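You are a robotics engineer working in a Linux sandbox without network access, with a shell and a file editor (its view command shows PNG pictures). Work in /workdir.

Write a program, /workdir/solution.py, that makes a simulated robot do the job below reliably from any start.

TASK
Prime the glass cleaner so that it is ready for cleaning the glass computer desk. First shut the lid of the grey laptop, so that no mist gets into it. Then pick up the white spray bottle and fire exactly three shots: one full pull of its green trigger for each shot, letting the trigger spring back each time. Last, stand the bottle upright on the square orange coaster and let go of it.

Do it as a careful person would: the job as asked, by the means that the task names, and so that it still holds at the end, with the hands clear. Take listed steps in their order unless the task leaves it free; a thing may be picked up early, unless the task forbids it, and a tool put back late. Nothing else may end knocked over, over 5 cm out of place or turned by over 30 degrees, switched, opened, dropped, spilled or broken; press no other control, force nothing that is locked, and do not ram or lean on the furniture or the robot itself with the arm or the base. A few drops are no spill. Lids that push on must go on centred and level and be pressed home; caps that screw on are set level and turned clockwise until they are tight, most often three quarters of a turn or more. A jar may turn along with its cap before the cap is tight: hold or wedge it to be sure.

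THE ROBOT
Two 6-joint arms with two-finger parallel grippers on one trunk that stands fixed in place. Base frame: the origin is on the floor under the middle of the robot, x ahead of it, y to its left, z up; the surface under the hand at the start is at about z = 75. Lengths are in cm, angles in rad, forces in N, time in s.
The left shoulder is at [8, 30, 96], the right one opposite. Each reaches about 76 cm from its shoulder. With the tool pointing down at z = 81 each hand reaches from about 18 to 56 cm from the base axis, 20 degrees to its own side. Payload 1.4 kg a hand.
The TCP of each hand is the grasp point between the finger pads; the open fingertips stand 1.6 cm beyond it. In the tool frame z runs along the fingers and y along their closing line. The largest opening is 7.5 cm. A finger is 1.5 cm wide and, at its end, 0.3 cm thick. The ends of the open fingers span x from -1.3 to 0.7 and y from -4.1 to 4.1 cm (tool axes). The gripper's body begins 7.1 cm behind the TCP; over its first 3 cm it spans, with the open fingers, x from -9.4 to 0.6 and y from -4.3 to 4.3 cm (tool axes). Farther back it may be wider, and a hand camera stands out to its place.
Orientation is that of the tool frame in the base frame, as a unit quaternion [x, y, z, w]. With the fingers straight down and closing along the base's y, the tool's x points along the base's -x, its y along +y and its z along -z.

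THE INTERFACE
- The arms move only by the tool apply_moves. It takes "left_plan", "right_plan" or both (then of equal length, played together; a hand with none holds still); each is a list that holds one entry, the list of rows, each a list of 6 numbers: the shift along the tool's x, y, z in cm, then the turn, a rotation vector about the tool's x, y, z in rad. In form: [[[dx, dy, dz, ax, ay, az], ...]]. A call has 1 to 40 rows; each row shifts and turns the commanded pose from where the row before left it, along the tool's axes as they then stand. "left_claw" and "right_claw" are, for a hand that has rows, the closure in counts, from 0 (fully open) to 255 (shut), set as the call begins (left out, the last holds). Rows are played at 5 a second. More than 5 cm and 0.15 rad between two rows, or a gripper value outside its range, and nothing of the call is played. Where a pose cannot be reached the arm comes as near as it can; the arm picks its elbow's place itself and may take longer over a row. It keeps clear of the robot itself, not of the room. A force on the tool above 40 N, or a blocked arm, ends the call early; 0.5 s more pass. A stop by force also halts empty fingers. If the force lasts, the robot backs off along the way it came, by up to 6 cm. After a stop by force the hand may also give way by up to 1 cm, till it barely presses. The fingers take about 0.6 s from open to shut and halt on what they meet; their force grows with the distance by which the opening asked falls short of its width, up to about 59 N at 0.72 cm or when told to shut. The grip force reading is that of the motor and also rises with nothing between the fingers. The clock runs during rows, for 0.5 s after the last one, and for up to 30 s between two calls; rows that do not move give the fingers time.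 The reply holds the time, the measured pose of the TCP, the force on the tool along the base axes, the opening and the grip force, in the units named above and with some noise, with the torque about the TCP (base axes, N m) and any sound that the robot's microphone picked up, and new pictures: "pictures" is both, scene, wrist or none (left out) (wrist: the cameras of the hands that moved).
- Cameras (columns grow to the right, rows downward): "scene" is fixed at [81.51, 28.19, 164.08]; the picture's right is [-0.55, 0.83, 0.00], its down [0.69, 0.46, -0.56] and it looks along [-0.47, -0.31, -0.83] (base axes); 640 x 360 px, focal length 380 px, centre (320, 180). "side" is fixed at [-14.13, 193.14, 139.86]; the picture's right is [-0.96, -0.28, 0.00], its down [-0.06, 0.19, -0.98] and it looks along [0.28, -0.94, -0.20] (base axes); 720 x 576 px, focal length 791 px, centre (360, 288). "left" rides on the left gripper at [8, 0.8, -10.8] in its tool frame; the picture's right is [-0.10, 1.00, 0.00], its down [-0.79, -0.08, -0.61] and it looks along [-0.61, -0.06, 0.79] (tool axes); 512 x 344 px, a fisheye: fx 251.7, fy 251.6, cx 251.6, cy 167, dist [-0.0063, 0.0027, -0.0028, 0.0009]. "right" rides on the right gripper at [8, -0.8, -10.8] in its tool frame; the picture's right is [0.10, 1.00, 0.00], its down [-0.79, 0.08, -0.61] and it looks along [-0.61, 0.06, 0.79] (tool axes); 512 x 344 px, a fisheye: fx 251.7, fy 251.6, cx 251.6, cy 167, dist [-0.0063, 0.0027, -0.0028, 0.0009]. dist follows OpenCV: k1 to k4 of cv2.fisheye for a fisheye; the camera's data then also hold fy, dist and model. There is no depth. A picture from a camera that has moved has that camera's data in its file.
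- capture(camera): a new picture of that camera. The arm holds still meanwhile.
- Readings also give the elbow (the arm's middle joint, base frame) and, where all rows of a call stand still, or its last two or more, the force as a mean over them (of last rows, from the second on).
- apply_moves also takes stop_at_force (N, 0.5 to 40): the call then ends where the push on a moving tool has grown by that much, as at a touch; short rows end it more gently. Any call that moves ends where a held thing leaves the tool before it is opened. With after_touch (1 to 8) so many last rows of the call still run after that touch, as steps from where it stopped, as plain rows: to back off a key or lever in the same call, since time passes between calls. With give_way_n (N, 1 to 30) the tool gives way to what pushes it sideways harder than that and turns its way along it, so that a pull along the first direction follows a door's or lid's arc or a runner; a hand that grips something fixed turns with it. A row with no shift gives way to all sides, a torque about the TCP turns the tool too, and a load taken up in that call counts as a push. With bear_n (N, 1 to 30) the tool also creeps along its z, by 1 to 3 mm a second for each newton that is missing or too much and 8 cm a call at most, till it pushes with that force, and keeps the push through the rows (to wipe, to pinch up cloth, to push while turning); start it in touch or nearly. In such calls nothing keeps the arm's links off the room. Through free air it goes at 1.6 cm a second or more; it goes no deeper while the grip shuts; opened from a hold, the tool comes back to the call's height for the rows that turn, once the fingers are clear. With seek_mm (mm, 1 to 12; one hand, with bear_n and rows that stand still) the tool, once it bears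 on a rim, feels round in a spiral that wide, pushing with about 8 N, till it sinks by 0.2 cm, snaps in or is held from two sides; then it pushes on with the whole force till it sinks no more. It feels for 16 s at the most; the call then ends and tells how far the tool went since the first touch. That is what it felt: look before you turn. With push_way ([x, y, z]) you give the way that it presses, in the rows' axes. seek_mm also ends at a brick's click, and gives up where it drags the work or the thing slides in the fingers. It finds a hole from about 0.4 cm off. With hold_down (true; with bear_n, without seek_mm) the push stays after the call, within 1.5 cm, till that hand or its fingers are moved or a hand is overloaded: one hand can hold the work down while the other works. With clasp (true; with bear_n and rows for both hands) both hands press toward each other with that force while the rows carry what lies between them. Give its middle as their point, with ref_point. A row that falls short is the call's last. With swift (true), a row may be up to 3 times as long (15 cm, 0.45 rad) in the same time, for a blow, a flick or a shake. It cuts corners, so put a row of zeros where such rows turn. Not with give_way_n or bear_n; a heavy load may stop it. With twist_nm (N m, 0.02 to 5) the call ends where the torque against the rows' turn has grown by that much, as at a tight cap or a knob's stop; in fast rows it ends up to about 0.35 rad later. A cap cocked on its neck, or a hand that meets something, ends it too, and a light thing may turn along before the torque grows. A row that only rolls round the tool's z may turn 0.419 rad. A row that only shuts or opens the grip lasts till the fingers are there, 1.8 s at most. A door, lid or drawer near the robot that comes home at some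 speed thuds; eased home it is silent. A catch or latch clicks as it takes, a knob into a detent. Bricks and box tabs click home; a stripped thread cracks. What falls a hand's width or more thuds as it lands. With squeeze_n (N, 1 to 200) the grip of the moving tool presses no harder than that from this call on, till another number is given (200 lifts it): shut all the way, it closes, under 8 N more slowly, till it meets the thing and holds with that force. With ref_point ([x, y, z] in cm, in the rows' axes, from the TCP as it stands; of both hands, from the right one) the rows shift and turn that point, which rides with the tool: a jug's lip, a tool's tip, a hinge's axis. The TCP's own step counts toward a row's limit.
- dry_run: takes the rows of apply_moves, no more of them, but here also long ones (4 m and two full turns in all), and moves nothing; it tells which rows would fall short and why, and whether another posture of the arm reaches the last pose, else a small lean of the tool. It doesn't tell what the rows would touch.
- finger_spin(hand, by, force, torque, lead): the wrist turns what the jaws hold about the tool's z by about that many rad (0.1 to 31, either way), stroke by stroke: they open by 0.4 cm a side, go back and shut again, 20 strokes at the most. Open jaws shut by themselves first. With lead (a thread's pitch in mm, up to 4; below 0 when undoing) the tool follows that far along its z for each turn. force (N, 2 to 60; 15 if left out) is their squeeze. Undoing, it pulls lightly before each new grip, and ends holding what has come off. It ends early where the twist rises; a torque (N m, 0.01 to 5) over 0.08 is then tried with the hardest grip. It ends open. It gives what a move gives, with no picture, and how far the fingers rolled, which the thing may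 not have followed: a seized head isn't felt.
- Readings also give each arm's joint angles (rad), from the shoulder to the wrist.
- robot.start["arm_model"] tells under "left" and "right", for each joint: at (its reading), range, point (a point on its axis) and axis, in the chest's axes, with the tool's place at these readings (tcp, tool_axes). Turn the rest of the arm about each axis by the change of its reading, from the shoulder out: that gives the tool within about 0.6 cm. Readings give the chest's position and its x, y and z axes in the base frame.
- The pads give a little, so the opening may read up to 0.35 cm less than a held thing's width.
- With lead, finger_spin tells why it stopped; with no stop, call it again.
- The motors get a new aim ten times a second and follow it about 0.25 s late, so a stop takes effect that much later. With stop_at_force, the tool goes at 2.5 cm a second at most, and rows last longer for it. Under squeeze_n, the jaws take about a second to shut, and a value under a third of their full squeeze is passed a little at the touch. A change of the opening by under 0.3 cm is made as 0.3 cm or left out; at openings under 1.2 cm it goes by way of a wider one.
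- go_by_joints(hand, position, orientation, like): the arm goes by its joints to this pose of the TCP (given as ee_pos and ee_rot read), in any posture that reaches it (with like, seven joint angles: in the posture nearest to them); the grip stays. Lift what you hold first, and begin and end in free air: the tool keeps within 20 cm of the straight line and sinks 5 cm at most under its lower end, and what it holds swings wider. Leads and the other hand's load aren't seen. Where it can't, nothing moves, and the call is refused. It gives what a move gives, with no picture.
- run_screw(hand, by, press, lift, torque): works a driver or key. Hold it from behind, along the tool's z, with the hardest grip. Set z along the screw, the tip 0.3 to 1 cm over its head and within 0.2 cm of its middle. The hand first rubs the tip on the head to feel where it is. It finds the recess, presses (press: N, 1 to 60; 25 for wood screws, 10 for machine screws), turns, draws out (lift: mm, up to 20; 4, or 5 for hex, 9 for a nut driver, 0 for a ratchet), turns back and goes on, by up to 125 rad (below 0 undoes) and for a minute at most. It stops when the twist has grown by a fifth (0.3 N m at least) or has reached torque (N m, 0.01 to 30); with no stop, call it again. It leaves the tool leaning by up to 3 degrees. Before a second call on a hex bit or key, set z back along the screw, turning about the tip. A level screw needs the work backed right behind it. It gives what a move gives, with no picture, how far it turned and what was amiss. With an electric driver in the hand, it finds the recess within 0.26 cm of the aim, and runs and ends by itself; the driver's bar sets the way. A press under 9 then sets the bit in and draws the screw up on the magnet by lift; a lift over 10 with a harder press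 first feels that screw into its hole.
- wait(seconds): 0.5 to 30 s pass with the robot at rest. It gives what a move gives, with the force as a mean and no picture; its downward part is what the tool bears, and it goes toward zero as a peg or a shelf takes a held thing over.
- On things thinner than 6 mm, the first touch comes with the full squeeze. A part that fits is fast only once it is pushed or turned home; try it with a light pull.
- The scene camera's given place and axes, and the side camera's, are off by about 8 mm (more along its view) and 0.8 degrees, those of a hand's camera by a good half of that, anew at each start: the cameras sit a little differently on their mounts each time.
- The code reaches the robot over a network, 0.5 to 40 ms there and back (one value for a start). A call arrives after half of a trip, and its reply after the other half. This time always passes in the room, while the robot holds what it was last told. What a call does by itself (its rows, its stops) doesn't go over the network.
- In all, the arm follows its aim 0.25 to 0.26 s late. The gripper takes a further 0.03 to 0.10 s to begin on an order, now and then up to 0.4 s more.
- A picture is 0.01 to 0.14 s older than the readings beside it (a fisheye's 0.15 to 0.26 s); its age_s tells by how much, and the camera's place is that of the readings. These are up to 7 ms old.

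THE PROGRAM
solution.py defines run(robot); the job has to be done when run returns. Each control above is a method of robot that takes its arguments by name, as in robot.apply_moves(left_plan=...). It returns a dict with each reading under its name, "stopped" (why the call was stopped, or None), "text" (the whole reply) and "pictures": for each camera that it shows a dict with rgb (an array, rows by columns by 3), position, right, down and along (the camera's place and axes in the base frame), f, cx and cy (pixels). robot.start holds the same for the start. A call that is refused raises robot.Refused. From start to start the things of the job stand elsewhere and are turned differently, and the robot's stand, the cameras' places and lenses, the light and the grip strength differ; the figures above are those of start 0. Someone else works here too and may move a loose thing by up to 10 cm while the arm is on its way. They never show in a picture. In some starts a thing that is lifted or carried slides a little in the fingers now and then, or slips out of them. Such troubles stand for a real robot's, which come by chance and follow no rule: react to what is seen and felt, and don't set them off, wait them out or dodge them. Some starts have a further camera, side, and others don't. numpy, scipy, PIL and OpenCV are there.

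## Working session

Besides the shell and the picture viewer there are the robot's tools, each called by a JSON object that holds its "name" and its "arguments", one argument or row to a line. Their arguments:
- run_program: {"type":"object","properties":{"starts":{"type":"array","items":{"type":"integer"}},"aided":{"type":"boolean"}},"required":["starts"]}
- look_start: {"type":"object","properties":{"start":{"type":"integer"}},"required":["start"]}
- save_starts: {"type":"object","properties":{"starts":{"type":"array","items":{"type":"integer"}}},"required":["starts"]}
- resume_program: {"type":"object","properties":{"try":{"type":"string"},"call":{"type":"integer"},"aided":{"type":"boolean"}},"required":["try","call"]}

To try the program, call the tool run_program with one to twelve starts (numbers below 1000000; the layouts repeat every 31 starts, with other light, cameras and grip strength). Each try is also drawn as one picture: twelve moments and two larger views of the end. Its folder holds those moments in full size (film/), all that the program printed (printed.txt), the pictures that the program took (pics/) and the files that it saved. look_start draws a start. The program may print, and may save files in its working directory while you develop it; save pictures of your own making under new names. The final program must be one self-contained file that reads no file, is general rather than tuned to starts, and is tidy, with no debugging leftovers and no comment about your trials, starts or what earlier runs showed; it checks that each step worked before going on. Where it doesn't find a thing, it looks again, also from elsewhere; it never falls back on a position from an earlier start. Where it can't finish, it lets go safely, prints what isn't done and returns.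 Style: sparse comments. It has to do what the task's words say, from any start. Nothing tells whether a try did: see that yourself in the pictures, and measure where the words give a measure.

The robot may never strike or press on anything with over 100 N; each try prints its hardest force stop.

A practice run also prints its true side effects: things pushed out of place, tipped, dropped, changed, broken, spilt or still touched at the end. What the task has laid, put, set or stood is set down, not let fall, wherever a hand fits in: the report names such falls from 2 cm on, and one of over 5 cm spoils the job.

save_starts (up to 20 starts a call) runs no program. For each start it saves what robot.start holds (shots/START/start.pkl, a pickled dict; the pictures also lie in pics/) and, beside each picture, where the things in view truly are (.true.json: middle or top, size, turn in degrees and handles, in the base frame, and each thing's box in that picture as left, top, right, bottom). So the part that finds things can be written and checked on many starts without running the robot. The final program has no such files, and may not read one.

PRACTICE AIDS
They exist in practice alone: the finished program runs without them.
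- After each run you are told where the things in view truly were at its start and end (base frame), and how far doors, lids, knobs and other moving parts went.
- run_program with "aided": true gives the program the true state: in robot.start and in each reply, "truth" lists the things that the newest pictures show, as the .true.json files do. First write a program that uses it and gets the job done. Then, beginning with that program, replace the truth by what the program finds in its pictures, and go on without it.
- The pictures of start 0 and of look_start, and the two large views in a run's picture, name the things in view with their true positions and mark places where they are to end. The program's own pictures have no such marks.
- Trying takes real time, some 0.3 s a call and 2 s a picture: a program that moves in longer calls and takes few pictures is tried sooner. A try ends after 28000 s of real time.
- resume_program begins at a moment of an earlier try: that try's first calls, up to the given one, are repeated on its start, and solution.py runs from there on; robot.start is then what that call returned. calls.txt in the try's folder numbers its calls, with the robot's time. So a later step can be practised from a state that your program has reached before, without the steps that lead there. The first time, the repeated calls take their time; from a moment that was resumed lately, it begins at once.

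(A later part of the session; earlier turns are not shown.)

{"name": "run_program", "arguments": {
  "starts": [7021,7036,7034,7012,7035,7010,7022,7024,7031,7006]
}}

```text
start 7021: the program ran to its end; ended at 234 s after 135 calls; force stops 0; side effects: none; picture: runs/025_start7021/film.png
truly, at the start (base frame, cm): laptop lid middle [74.7, 14.7, 90.0], turned to 60.0 degrees (shut 0.0, open 115.0); spray bottle middle [51.7, -15.2, 88.5], turned -101.0 degrees; spray bottle trigger middle [52.4, -11.6, 97.5], turned to -0.0 degrees (shut 0.0, open 20.0); band coaster middle [46.7, 16.4, 75.2], turned 28.0 degrees; keyboard middle [39.0, 24.5, 66.9], turned -89.0 degrees; keyboard tray middle [41.8, 18.0, 65.2], slid to 21.0 (shut 0.0, open 24.0); computer mouse middle [37.5, -5.5, 67.5], turned -70.0 degrees; desk sign middle [63.5, 51.0, 78.1], turned -94.0 degrees; laptop stand middle [68.0, 14.5, 76.5], turned -90.0 degrees; laptop middle [69.0, 14.7, 78.9], turned -90.0 degrees; monitor middle [68.0, -51.0, 96.2], turned -137.0 degrees; monitor power button middle [48.5, -66.8, 84.6], slid to -0.0 (shut 0.0, open 0.2); note block middle [71.0, -11.0, 77.0], turned -93.0 degrees; mobile phone middle [74.0, -13.0, 79.4], turned -75.0 degrees; computer disc tray middle [81.5, 37.5, 95.3], slid to 0.0 (shut 0.0, open 13.5); glasses case middle [5.0, -53.0, 76.9], turned -90.0 degrees
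truly, at the end (base frame, cm): laptop lid middle [69.1, 14.7, 80.3], turned to -0.0 degrees (shut 0.0, open 115.0); spray bottle middle [46.8, 16.6, 88.9], turned -132.0 degrees; spray bottle trigger middle [49.2, 19.4, 97.9], turned to -0.0 degrees (shut 0.0, open 20.0); band coaster middle [46.7, 16.4, 75.2], turned 28.0 degrees; monitor power button middle [48.5, -66.8, 84.6], slid to -0.0 (shut 0.0, open 0.2); monitor middle [68.0, -51.0, 96.2], turned -137.0 degrees; glasses case middle [5.0, -53.0, 76.9], turned -90.0 degrees; keyboard middle [39.0, 24.5, 66.9], turned -89.0 degrees
truly, parts that move: laptop lid turns from 0 (shut) to 115 (open) degrees: 60 at the start, -0 to 60 on the way, -0 at the end; spray bottle trigger turns from 0 (shut) to 20 (open) degrees: -0 at the start, -0 to 20 on the way, -0 at the end; keyboard tray slides from 0 (shut) to 240 (open) mm: 210 at the start, 210 to 210 on the way, 210 at the end; monitor power button slides from 0 (shut) to 2 (open) mm: -0 at the start, -0 to -0 on the way, -0 at the end; computer disc tray slides from 0 (shut) to 135 (open) mm: 0 at the start, 0 to 0 on the way, 0 at the end; computer power button slides from 0 (shut) to 2 (open) mm: -0 at the start, -0 to -0 on the way, -0 at the end; computer eject button slides from 0 (shut) to 2 (open) mm: -0 at the start, -0 to -0 on the way, -0 at the end
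Done.

start 7036: the program ran to its end; ended at 262 s after 142 calls; force stops 0; side effects: none; picture: runs/025_start7036/film.png
truly, at the start (base frame, cm): laptop lid middle [74.7, 14.7, 90.0], turned to 60.0 degrees (shut 0.0, open 115.0); spray bottle middle [50.7, -18.6, 88.5], turned 110.0 degrees; spray bottle trigger middle [51.9, -22.1, 97.5], turned to -0.0 degrees (shut 0.0, open 20.0); band coaster middle [47.8, 19.2, 75.2], turned 89.0 degrees; keyboard middle [39.0, 24.5, 66.9], turned -89.0 degrees; keyboard tray middle [41.8, 18.0, 65.2], slid to 21.0 (shut 0.0, open 24.0); computer mouse middle [37.5, -5.5, 67.5], turned -70.0 degrees; desk sign middle [63.5, 51.0, 78.1], turned -94.0 degrees; laptop stand middle [68.0, 14.5, 76.5], turned -90.0 degrees; laptop middle [69.0, 14.7, 78.9], turned -90.0 degrees; monitor middle [68.0, -51.0, 96.2], turned -137.0 degrees; monitor power button middle [48.5, -66.8, 84.6], slid to -0.0 (shut 0.0, open 0.2); note block middle [71.0, -11.0, 77.0], turned -93.0 degrees; mobile phone middle [74.0, -13.0, 79.4], turned -75.0 degrees; computer disc tray middle [81.5, 37.5, 95.3], slid to 0.0 (shut 0.0, open 13.5); glasses case middle [5.0, -53.0, 76.9], turned -90.0 degrees
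truly, at the end (base frame, cm): laptop lid middle [69.0, 14.7, 80.3], turned to -0.0 degrees (shut 0.0, open 115.0); spray bottle middle [47.9, 19.7, 88.9], turned -177.0 degrees; spray bottle trigger middle [51.6, 19.8, 97.9], turned to -0.0 degrees (shut 0.0, open 20.0); band coaster middle [47.8, 19.2, 75.2], turned 89.0 degrees; monitor power button middle [48.5, -66.8, 84.6], slid to -0.0 (shut 0.0, open 0.2); monitor middle [68.0, -51.0, 96.2], turned -137.0 degrees; glasses case middle [5.0, -53.0, 76.9], turned -90.0 degrees
truly, parts that move: laptop lid turns from 0 (shut) to 115 (open) degrees: 60 at the start, -0 to 60 on the way, -0 at the end; spray bottle trigger turns from 0 (shut) to 20 (open) degrees: -0 at the start, -0 to 20 on the way, -0 at the end; keyboard tray slides from 0 (shut) to 240 (open) mm: 210 at the start, 210 to 210 on the way, 210 at the end; monitor power button slides from 0 (shut) to 2 (open) mm: -0 at the start, -0 to -0 on the way, -0 at the end; computer disc tray slides from 0 (shut) to 135 (open) mm: 0 at the start, 0 to 0 on the way, 0 at the end; computer power button slides from 0 (shut) to 2 (open) mm: -0 at the start, -0 to -0 on the way, -0 at the end; computer eject button slides from 0 (shut) to 2 (open) mm: -0 at the start, -0 to -0 on the way, -0 at the end
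Setback: the left arm stopped early (stopped in row 9 (left hand): the held thing left the tool; the commanded pose is now the measured one).
Done.

start 7034: the program ran to its end; ended at 293 s after 175 calls; force stops 0; side effects: none; picture: runs/025_start7034/film.png
truly, at the start (base frame, cm): laptop lid middle [64.7, 9.7, 90.0], turned to 60.0 degrees (shut 0.0, open 115.0); spray bottle middle [35.5, -2.9, 88.5], turned -29.0 degrees; spray bottle trigger middle [32.3, -1.1, 97.5], turned to -0.0 degrees (shut 0.0, open 20.0); band coaster middle [36.3, 10.1, 75.2], turned 67.0 degrees; desk sign middle [53.5, 46.0, 78.1], turned -94.0 degrees; keyboard middle [29.0, 19.5, 66.9], turned -89.0 degrees; note block middle [61.0, -16.0, 77.0], turned -93.0 degrees; mobile phone middle [64.0, -18.0, 79.4], turned -75.0 degrees; laptop middle [59.0, 9.7, 78.9], turned -90.0 degrees; laptop stand middle [58.0, 9.5, 76.5], turned -90.0 degrees; keyboard tray middle [31.8, 13.0, 65.2], slid to 21.0 (shut 0.0, open 24.0); computer mouse middle [27.5, -10.5, 67.5], turned -70.0 degrees; computer disc tray middle [71.5, 32.5, 95.3], slid to 0.0 (shut 0.0, open 13.5); monitor middle [58.0, -56.0, 96.2], turned -137.0 degrees; computer middle [71.5, 42.5, 88.1], turned 0.0 degrees; headphones middle [71.5, 43.0, 104.4], turned -20.0 degrees
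truly, at the end (base frame, cm): laptop lid middle [59.1, 9.7, 80.3], turned to -0.0 degrees (shut 0.0, open 115.0); spray bottle middle [36.6, 10.6, 88.9], turned -129.0 degrees; spray bottle trigger middle [38.9, 13.4, 97.9], turned to -0.0 degrees (shut 0.0, open 20.0); band coaster middle [36.3, 10.1, 75.2], turned 66.0 degrees; monitor middle [58.0, -56.0, 96.2], turned -137.0 degrees; desk sign middle [53.5, 46.0, 78.1], turned -94.0 degrees; headphones middle [71.5, 43.0, 104.4], turned -20.0 degrees; monitor power button middle [38.5, -71.8, 84.6], slid to -0.0 (shut 0.0, open 0.2); computer disc tray middle [71.5, 32.5, 95.3], slid to 0.0 (shut 0.0, open 13.5)
truly, parts that move: laptop lid turns from 0 (shut) to 115 (open) degrees: 60 at the start, -0 to 60 on the way, -0 at the end; spray bottle trigger turns from 0 (shut) to 20 (open) degrees: -0 at the start, -0 to 20 on the way, -0 at the end; keyboard tray slides from 0 (shut) to 240 (open) mm: 210 at the start, 210 to 210 on the way, 210 at the end; computer disc tray slides from 0 (shut) to 135 (open) mm: 0 at the start, 0 to 0 on the way, 0 at the end; monitor power button slides from 0 (shut) to 2 (open) mm: -0 at the start, -0 to -0 on the way, -0 at the end; computer power button slides from 0 (shut) to 2 (open) mm: -0 at the start, -0 to -0 on the way, -0 at the end
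Done.

start 7012: the program ran to its end; ended at 305 s after 176 calls; force stops 0; side effects: none; picture: runs/025_start7012/film.png
truly, at the start (base frame, cm): laptop lid middle [74.7, 9.7, 90.0], turned to 60.0 degrees (shut 0.0, open 115.0); spray bottle middle [48.1, -17.6, 88.5], turned -61.0 degrees; spray bottle trigger middle [46.3, -14.4, 97.5], turned to -0.0 degrees (shut 0.0, open 20.0); band coaster middle [46.0, 0.3, 75.2], turned 52.0 degrees; keyboard middle [39.0, 19.5, 66.9], turned -89.0 degrees; computer mouse middle [37.5, -10.5, 67.5], turned -70.0 degrees; keyboard tray middle [41.8, 13.0, 65.2], slid to 21.0 (shut 0.0, open 24.0); desk sign middle [63.5, 46.0, 78.1], turned -94.0 degrees; note block middle [71.0, -16.0, 77.0], turned -93.0 degrees; laptop stand middle [68.0, 9.5, 76.5], turned -90.0 degrees; laptop middle [69.0, 9.7, 78.9], turned -90.0 degrees; mobile phone middle [74.0, -18.0, 79.4], turned -75.0 degrees; monitor middle [68.0, -56.0, 96.2], turned -137.0 degrees; monitor power button middle [48.5, -71.8, 84.6], slid to -0.0 (shut 0.0, open 0.2); computer disc tray middle [81.5, 32.5, 95.3], slid to 0.0 (shut 0.0, open 13.5); computer middle [81.5, 42.5, 88.1], turned 0.0 degrees
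truly, at the end (base frame, cm): laptop lid middle [69.0, 9.7, 80.3], turned to -0.0 degrees (shut 0.0, open 115.0); spray bottle middle [45.9, 0.1, 88.9], turned -153.0 degrees; spray bottle trigger middle [49.1, 1.8, 97.9], turned to -0.0 degrees (shut 0.0, open 20.0); band coaster middle [46.0, 0.3, 75.2], turned 52.0 degrees; monitor middle [68.0, -56.0, 96.2], turned -137.0 degrees; monitor power button middle [48.5, -71.8, 84.6], slid to -0.0 (shut 0.0, open 0.2); glasses case middle [5.0, -58.0, 76.9], turned -90.0 degrees
truly, parts that move: laptop lid turns from 0 (shut) to 115 (open) degrees: 60 at the start, -0 to 60 on the way, -0 at the end; spray bottle trigger turns from 0 (shut) to 20 (open) degrees: -0 at the start, -0 to 20 on the way, -0 at the end; keyboard tray slides from 0 (shut) to 240 (open) mm: 210 at the start, 210 to 210 on the way, 210 at the end; monitor power button slides from 0 (shut) to 2 (open) mm: -0 at the start, -0 to -0 on the way, -0 at the end; computer disc tray slides from 0 (shut) to 135 (open) mm: 0 at the start, 0 to 0 on the way, 0 at the end; computer power button slides from 0 (shut) to 2 (open) mm: -0 at the start, -0 to -0 on the way, -0 at the end; computer eject button slides from 0 (shut) to 2 (open) mm: -0 at the start, -0 to -0 on the way, -0 at the end
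Done.

start 7035: the program ran to its end; ended at 298 s after 167 calls; force stops 0; side effects: none; picture: runs/025_start7035/film.png
truly, at the start (base frame, cm): laptop lid middle [74.7, 14.7, 90.0], turned to 60.0 degrees (shut 0.0, open 115.0); spray bottle middle [48.4, -18.7, 88.5], turned -10.0 degrees; spray bottle trigger middle [44.7, -18.0, 97.5], turned to -0.0 degrees (shut 0.0, open 20.0); band coaster middle [46.2, -2.8, 75.2], turned -40.0 degrees; keyboard middle [39.0, 24.5, 66.9], turned -89.0 degrees; keyboard tray middle [41.8, 18.0, 65.2], slid to 21.0 (shut 0.0, open 24.0); computer mouse middle [37.5, -5.5, 67.5], turned -70.0 degrees; desk sign middle [63.5, 51.0, 78.1], turned -94.0 degrees; laptop stand middle [68.0, 14.5, 76.5], turned -90.0 degrees; laptop middle [69.0, 14.7, 78.9], turned -90.0 degrees; monitor middle [68.0, -51.0, 96.2], turned -137.0 degrees; monitor power button middle [48.5, -66.8, 84.6], slid to -0.0 (shut 0.0, open 0.2); note block middle [71.0, -11.0, 77.0], turned -93.0 degrees; mobile phone middle [74.0, -13.0, 79.4], turned -75.0 degrees; glasses case middle [5.0, -53.0, 76.9], turned -90.0 degrees
truly, at the end (base frame, cm): laptop lid middle [69.0, 14.7, 80.3], turned to -0.0 degrees (shut 0.0, open 115.0); spray bottle middle [45.4, -1.9, 88.9], turned 125.0 degrees; spray bottle trigger middle [47.5, -4.9, 97.9], turned to -0.0 degrees (shut 0.0, open 20.0); band coaster middle [46.2, -2.8, 75.2], turned -40.0 degrees; monitor power button middle [48.5, -66.8, 84.6], slid to -0.0 (shut 0.0, open 0.2); monitor middle [68.0, -51.0, 96.2], turned -137.0 degrees; glasses case middle [5.0, -53.0, 76.9], turned -90.0 degrees
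truly, parts that move: laptop lid turns from 0 (shut) to 115 (open) degrees: 60 at the start, -0 to 60 on the way, -0 at the end; spray bottle trigger turns from 0 (shut) to 20 (open) degrees: -0 at the start, -0 to 20 on the way, -0 at the end; keyboard tray slides from 0 (shut) to 240 (open) mm: 210 at the start, 210 to 210 on the way, 210 at the end; monitor power button slides from 0 (shut) to 2 (open) mm: -0 at the start, -0 to -0 on the way, -0 at the end; computer disc tray slides from 0 (shut) to 135 (open) mm: 0 at the start, 0 to 0 on the way, 0 at the end; computer power button slides from 0 (shut) to 2 (open) mm: -0 at the start, -0 to -0 on the way, -0 at the end; computer eject button slides from 0 (shut) to 2 (open) mm: -0 at the start, -0 to -0 on the way, -0 at the end
Done.

start 7010: the program ran to its end; ended at 289 s after 162 calls; force stops 0; side effects: none; picture: runs/025_start7010/film.png
truly, at the start (base frame, cm): laptop lid middle [64.7, 14.7, 90.0], turned to 60.0 degrees (shut 0.0, open 115.0); spray bottle middle [36.7, -17.6, 88.5], turned -5.0 degrees; spray bottle trigger middle [33.0, -17.3, 97.5], turned to -0.0 degrees (shut 0.0, open 20.0); band coaster middle [36.5, 4.0, 75.2], turned -82.0 degrees; keyboard middle [29.0, 24.5, 66.9], turned -89.0 degrees; laptop middle [59.0, 14.7, 78.9], turned -90.0 degrees; laptop stand middle [58.0, 14.5, 76.5], turned -90.0 degrees; desk sign middle [53.5, 51.0, 78.1], turned -94.0 degrees; keyboard tray middle [31.8, 18.0, 65.2], slid to 21.0 (shut 0.0, open 24.0); monitor middle [58.0, -51.0, 96.2], turned -137.0 degrees; note block middle [61.0, -11.0, 77.0], turned -93.0 degrees; mobile phone middle [64.0, -13.0, 79.4], turned -75.0 degrees; computer mouse middle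 [27.5, -5.5, 67.5], turned -70.0 degrees; computer middle [71.5, 47.5, 88.1], turned 0.0 degrees; headphones middle [71.5, 48.0, 104.4], turned -20.0 degrees
truly, at the end (base frame, cm): laptop lid middle [59.1, 14.7, 80.3], turned to -0.0 degrees (shut 0.0, open 115.0); spray bottle middle [36.6, 3.7, 88.9], turned 131.0 degrees; spray bottle trigger middle [39.0, 0.9, 97.9], turned to -0.0 degrees (shut 0.0, open 20.0); band coaster middle [36.5, 4.0, 75.2], turned -82.0 degrees; monitor middle [58.0, -51.0, 96.2], turned -137.0 degrees; monitor power button middle [38.5, -66.8, 84.6], slid to -0.0 (shut 0.0, open 0.2); headphones middle [71.5, 48.0, 104.4], turned -20.0 degrees; computer disc tray middle [71.5, 37.5, 95.3], slid to 0.0 (shut 0.0, open 13.5); keyboard middle [29.0, 24.5, 66.9], turned -89.0 degrees
truly, parts that move: laptop lid turns from 0 (shut) to 115 (open) degrees: 60 at the start, -0 to 60 on the way, -0 at the end; spray bottle trigger turns from 0 (shut) to 20 (open) degrees: -0 at the start, -0 to 20 on the way, -0 at the end; keyboard tray slides from 0 (shut) to 240 (open) mm: 210 at the start, 210 to 210 on the way, 210 at the end; looper clear footswitch slides from 0 (shut) to 4 (open) mm: -0 at the start, -0 to -0 on the way, -0 at the end; monitor power button slides from 0 (shut) to 2 (open) mm: -0 at the start, -0 to -0 on the way, -0 at the end; computer disc tray slides from 0 (shut) to 135 (open) mm: 0 at the start, 0 to 0 on the way, 0 at the end; computer power button slides from 0 (shut) to 2 (open) mm: -0 at the start, -0 to -0 on the way, -0 at the end; computer eject button slides from 0 (shut) to 2 (open) mm: -0 at the start, -0 to -0 on the way, -0 at the end
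Done.

start 7022: the program ran to its end; ended at 357 s after 214 calls; force stops 0; side effects: none; picture: runs/025_start7022/film.png
truly, at the start (base frame, cm): laptop lid middle [69.7, 14.7, 90.0], turned to 60.0 degrees (shut 0.0, open 115.0); spray bottle middle [44.9, -17.1, 88.5], turned -47.0 degrees; spray bottle trigger middle [42.4, -14.4, 97.5], turned to -0.0 degrees (shut 0.0, open 20.0); band coaster middle [40.6, -1.3, 75.2], turned 109.0 degrees; keyboard middle [34.0, 24.5, 66.9], turned -89.0 degrees; keyboard tray middle [36.8, 18.0, 65.2], slid to 21.0 (shut 0.0, open 24.0); desk sign middle [58.5, 51.0, 78.1], turned -94.0 degrees; laptop middle [64.0, 14.7, 78.9], turned -90.0 degrees; laptop stand middle [63.0, 14.5, 76.5], turned -90.0 degrees; monitor middle [63.0, -51.0, 96.2], turned -137.0 degrees; computer mouse middle [32.5, -5.5, 67.5], turned -70.0 degrees; note block middle [66.0, -11.0, 77.0], turned -93.0 degrees; mobile phone middle [69.0, -13.0, 79.4], turned -75.0 degrees; monitor power button middle [43.5, -66.8, 84.6], slid to -0.0 (shut 0.0, open 0.2); computer middle [76.5, 47.5, 88.1], turned 0.0 degrees; headphones middle [76.5, 48.0, 104.4], turned -20.0 degrees
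truly, at the end (base frame, cm): laptop lid middle [64.1, 14.7, 80.3], turned to -0.0 degrees (shut 0.0, open 115.0); spray bottle middle [40.7, -0.8, 88.9], turned -110.0 degrees; spray bottle trigger middle [41.9, 2.6, 97.9], turned to -0.0 degrees (shut 0.0, open 20.0); band coaster middle [40.6, -1.3, 75.2], turned 109.0 degrees; monitor middle [63.0, -51.0, 96.2], turned -137.0 degrees; monitor power button middle [43.5, -66.8, 84.6], slid to -0.0 (shut 0.0, open 0.2); desk sign middle [58.5, 51.0, 78.1], turned -94.0 degrees; keyboard middle [34.0, 24.5, 66.9], turned -89.0 degrees
truly, parts that move: laptop lid turns from 0 (shut) to 115 (open) degrees: 60 at the start, -0 to 60 on the way, -0 at the end; spray bottle trigger turns from 0 (shut) to 20 (open) degrees: -0 at the start, -0 to 20 on the way, -0 at the end; keyboard tray slides from 0 (shut) to 240 (open) mm: 210 at the start, 210 to 210 on the way, 210 at the end; monitor power button slides from 0 (shut) to 2 (open) mm: -0 at the start, -0 to -0 on the way, -0 at the end; computer disc tray slides from 0 (shut) to 135 (open) mm: 0 at the start, 0 to 0 on the way, 0 at the end; computer power button slides from 0 (shut) to 2 (open) mm: -0 at the start, -0 to -0 on the way, -0 at the end; computer eject button slides from 0 (shut) to 2 (open) mm: -0 at the start, -0 to -0 on the way, -0 at the end
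Setback: the left arm stopped early (stopped in row 9 (left hand): the arm was blocked; the commanded pose is now the measured one).
Done.

start 7024: the program ran to its end; ended at 308 s after 175 calls; force stops 0; side effects: none; picture: runs/025_start7024/film.png
truly, at the start (base frame, cm): laptop lid middle [69.7, 14.7, 90.0], turned to 60.0 degrees (shut 0.0, open 115.0); spray bottle middle [39.9, -12.1, 88.5], turned -58.0 degrees; spray bottle trigger middle [37.9, -9.0, 97.5], turned to -0.0 degrees (shut 0.0, open 20.0); band coaster middle [42.0, 10.1, 75.2], turned 167.0 degrees; keyboard middle [34.0, 24.5, 66.9], turned -89.0 degrees; keyboard tray middle [36.8, 18.0, 65.2], slid to 21.0 (shut 0.0, open 24.0); desk sign middle [58.5, 51.0, 78.1], turned -94.0 degrees; laptop middle [64.0, 14.7, 78.9], turned -90.0 degrees; laptop stand middle [63.0, 14.5, 76.5], turned -90.0 degrees; monitor middle [63.0, -51.0, 96.2], turned -137.0 degrees; computer mouse middle [32.5, -5.5, 67.5], turned -70.0 degrees; note block middle [66.0, -11.0, 77.0], turned -93.0 degrees; mobile phone middle [69.0, -13.0, 79.4], turned -75.0 degrees; computer middle [76.5, 47.5, 88.1], turned 0.0 degrees; headphones middle [76.5, 48.0, 104.4], turned -20.0 degrees
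truly, at the end (base frame, cm): laptop lid middle [64.0, 14.7, 80.3], turned to -0.0 degrees (shut 0.0, open 115.0); spray bottle middle [42.6, 8.9, 88.9], turned -139.0 degrees; spray bottle trigger middle [45.4, 11.3, 97.9], turned to -0.0 degrees (shut 0.0, open 20.0); band coaster middle [42.1, 10.2, 75.2], turned 167.0 degrees; monitor middle [63.0, -51.0, 96.2], turned -137.0 degrees; monitor power button middle [43.5, -66.8, 84.6], slid to -0.0 (shut 0.0, open 0.2); desk sign middle [58.5, 51.0, 78.1], turned -94.0 degrees
truly, parts that move: laptop lid turns from 0 (shut) to 115 (open) degrees: 60 at the start, -0 to 60 on the way, -0 at the end; spray bottle trigger turns from 0 (shut) to 20 (open) degrees: -0 at the start, -0 to 20 on the way, -0 at the end; keyboard tray slides from 0 (shut) to 240 (open) mm: 210 at the start, 210 to 210 on the way, 210 at the end; monitor power button slides from 0 (shut) to 2 (open) mm: -0 at the start, -0 to -0 on the way, -0 at the end; computer disc tray slides from 0 (shut) to 135 (open) mm: 0 at the start, 0 to 0 on the way, 0 at the end
Done.

start 7031: the program ran to its end; ended at 284 s after 163 calls; force stops 0; side effects: none; picture: runs/025_start7031/film.png
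truly, at the start (base frame, cm): laptop lid middle [69.7, 14.7, 90.0], turned to 60.0 degrees (shut 0.0, open 115.0); spray bottle middle [47.1, -10.0, 88.5], turned -60.0 degrees; spray bottle trigger middle [45.2, -6.8, 97.5], turned to -0.0 degrees (shut 0.0, open 20.0); band coaster middle [40.1, 17.8, 75.2], turned -101.0 degrees; keyboard middle [34.0, 24.5, 66.9], turned -89.0 degrees; keyboard tray middle [36.8, 18.0, 65.2], slid to 21.0 (shut 0.0, open 24.0); desk sign middle [58.5, 51.0, 78.1], turned -94.0 degrees; laptop middle [64.0, 14.7, 78.9], turned -90.0 degrees; laptop stand middle [63.0, 14.5, 76.5], turned -90.0 degrees; monitor middle [63.0, -51.0, 96.2], turned -137.0 degrees; computer mouse middle [32.5, -5.5, 67.5], turned -70.0 degrees; note block middle [66.0, -11.0, 77.0], turned -93.0 degrees; mobile phone middle [69.0, -13.0, 79.4], turned -75.0 degrees; monitor power button middle [43.5, -66.8, 84.6], slid to -0.0 (shut 0.0, open 0.2); computer middle [76.5, 47.5, 88.1], turned 0.0 degrees; headphones middle [76.5, 48.0, 104.4], turned -20.0 degrees
truly, at the end (base frame, cm): laptop lid middle [64.1, 14.7, 80.3], turned to -0.0 degrees (shut 0.0, open 115.0); spray bottle middle [40.6, 17.7, 88.9], turned -121.0 degrees; spray bottle trigger middle [42.5, 20.9, 97.9], turned to -0.0 degrees (shut 0.0, open 20.0); band coaster middle [40.1, 17.8, 75.2], turned -101.0 degrees; monitor middle [63.0, -51.0, 96.2], turned -137.0 degrees; monitor power button middle [43.5, -66.8, 84.6], slid to -0.0 (shut 0.0, open 0.2); desk sign middle [58.5, 51.0, 78.1], turned -94.0 degrees
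truly, parts that move: laptop lid turns from 0 (shut) to 115 (open) degrees: 60 at the start, -0 to 60 on the way, -0 at the end; spray bottle trigger turns from 0 (shut) to 20 (open) degrees: -0 at the start, -0 to 20 on the way, -0 at the end; keyboard tray slides from 0 (shut) to 240 (open) mm: 210 at the start, 210 to 210 on the way, 210 at the end; monitor power button slides from 0 (shut) to 2 (open) mm: -0 at the start, -0 to -0 on the way, -0 at the end; computer disc tray slides from 0 (shut) to 135 (open) mm: 0 at the start, 0 to 0 on the way, 0 at the end; computer power button slides from 0 (shut) to 2 (open) mm: -0 at the start, -0 to -0 on the way, -0 at the end; computer eject button slides from 0 (shut) to 2 (open) mm: -0 at the start, -0 to -0 on the way, -0 at the end
Done.

start 7006: the program ran to its end; ended at 291 s after 166 calls; force stops 0; side effects: none; picture: runs/025_start7006/film.png
truly, at the start (base frame, cm): laptop lid middle [69.7, 14.7, 90.0], turned to 60.0 degrees (shut 0.0, open 115.0); spray bottle middle [39.7, -14.6, 88.5], turned -11.0 degrees; spray bottle trigger middle [36.1, -13.8, 97.5], turned to -0.0 degrees (shut 0.0, open 20.0); band coaster middle [41.5, 6.4, 75.2], turned -130.0 degrees; keyboard middle [34.0, 24.5, 66.9], turned -89.0 degrees; keyboard tray middle [36.8, 18.0, 65.2], slid to 21.0 (shut 0.0, open 24.0); desk sign middle [58.5, 51.0, 78.1], turned -94.0 degrees; laptop middle [64.0, 14.7, 78.9], turned -90.0 degrees; laptop stand middle [63.0, 14.5, 76.5], turned -90.0 degrees; monitor middle [63.0, -51.0, 96.2], turned -137.0 degrees; computer mouse middle [32.5, -5.5, 67.5], turned -70.0 degrees; note block middle [66.0, -11.0, 77.0], turned -93.0 degrees; mobile phone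 middle [69.0, -13.0, 79.4], turned -75.0 degrees; computer middle [76.5, 47.5, 88.1], turned 0.0 degrees; headphones middle [76.5, 48.0, 104.4], turned -20.0 degrees
truly, at the end (base frame, cm): laptop lid middle [64.1, 14.7, 80.3], turned to -0.0 degrees (shut 0.0, open 115.0); spray bottle middle [41.6, 6.8, 88.9], turned 168.0 degrees; spray bottle trigger middle [45.2, 6.0, 97.9], turned to -0.0 degrees (shut 0.0, open 20.0); band coaster middle [41.5, 6.4, 75.2], turned -130.0 degrees; monitor middle [63.0, -51.0, 96.2], turned -137.0 degrees; monitor power button middle [43.5, -66.8, 84.6], slid to -0.0 (shut 0.0, open 0.2); desk sign middle [58.5, 51.0, 78.1], turned -94.0 degrees
truly, parts that move: laptop lid turns from 0 (shut) to 115 (open) degrees: 60 at the start, -0 to 60 on the way, -0 at the end; spray bottle trigger turns from 0 (shut) to 20 (open) degrees: -0 at the start, -0 to 20 on the way, -0 at the end; keyboard tray slides from 0 (shut) to 240 (open) mm: 210 at the start, 210 to 210 on the way, 210 at the end; monitor power button slides from 0 (shut) to 2 (open) mm: -0 at the start, -0 to -0 on the way, -0 at the end; computer disc tray slides from 0 (shut) to 135 (open) mm: 0 at the start, 0 to 0 on the way, 0 at the end; computer power button slides from 0 (shut) to 2 (open) mm: -0 at the start, -0 to -0 on the way, -0 at the end; computer eject button slides from 0 (shut) to 2 (open) mm: -0 at the start, -0 to -0 on the way, -0 at the end
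Done.
```

```bash
cd /workdir; cp solution.py solution_final_v2.py; python3 -c "
from PIL import Image
m=Image.new('RGB',(1280,380))
for i,s in enumerate([7024,7021]): m.paste(Image.open(f'runs/025_start{s}/film.png').crop((0,610,640,990)),(640*i,0))
m.save('v/ends.png')"
```

```text
(no output)
```

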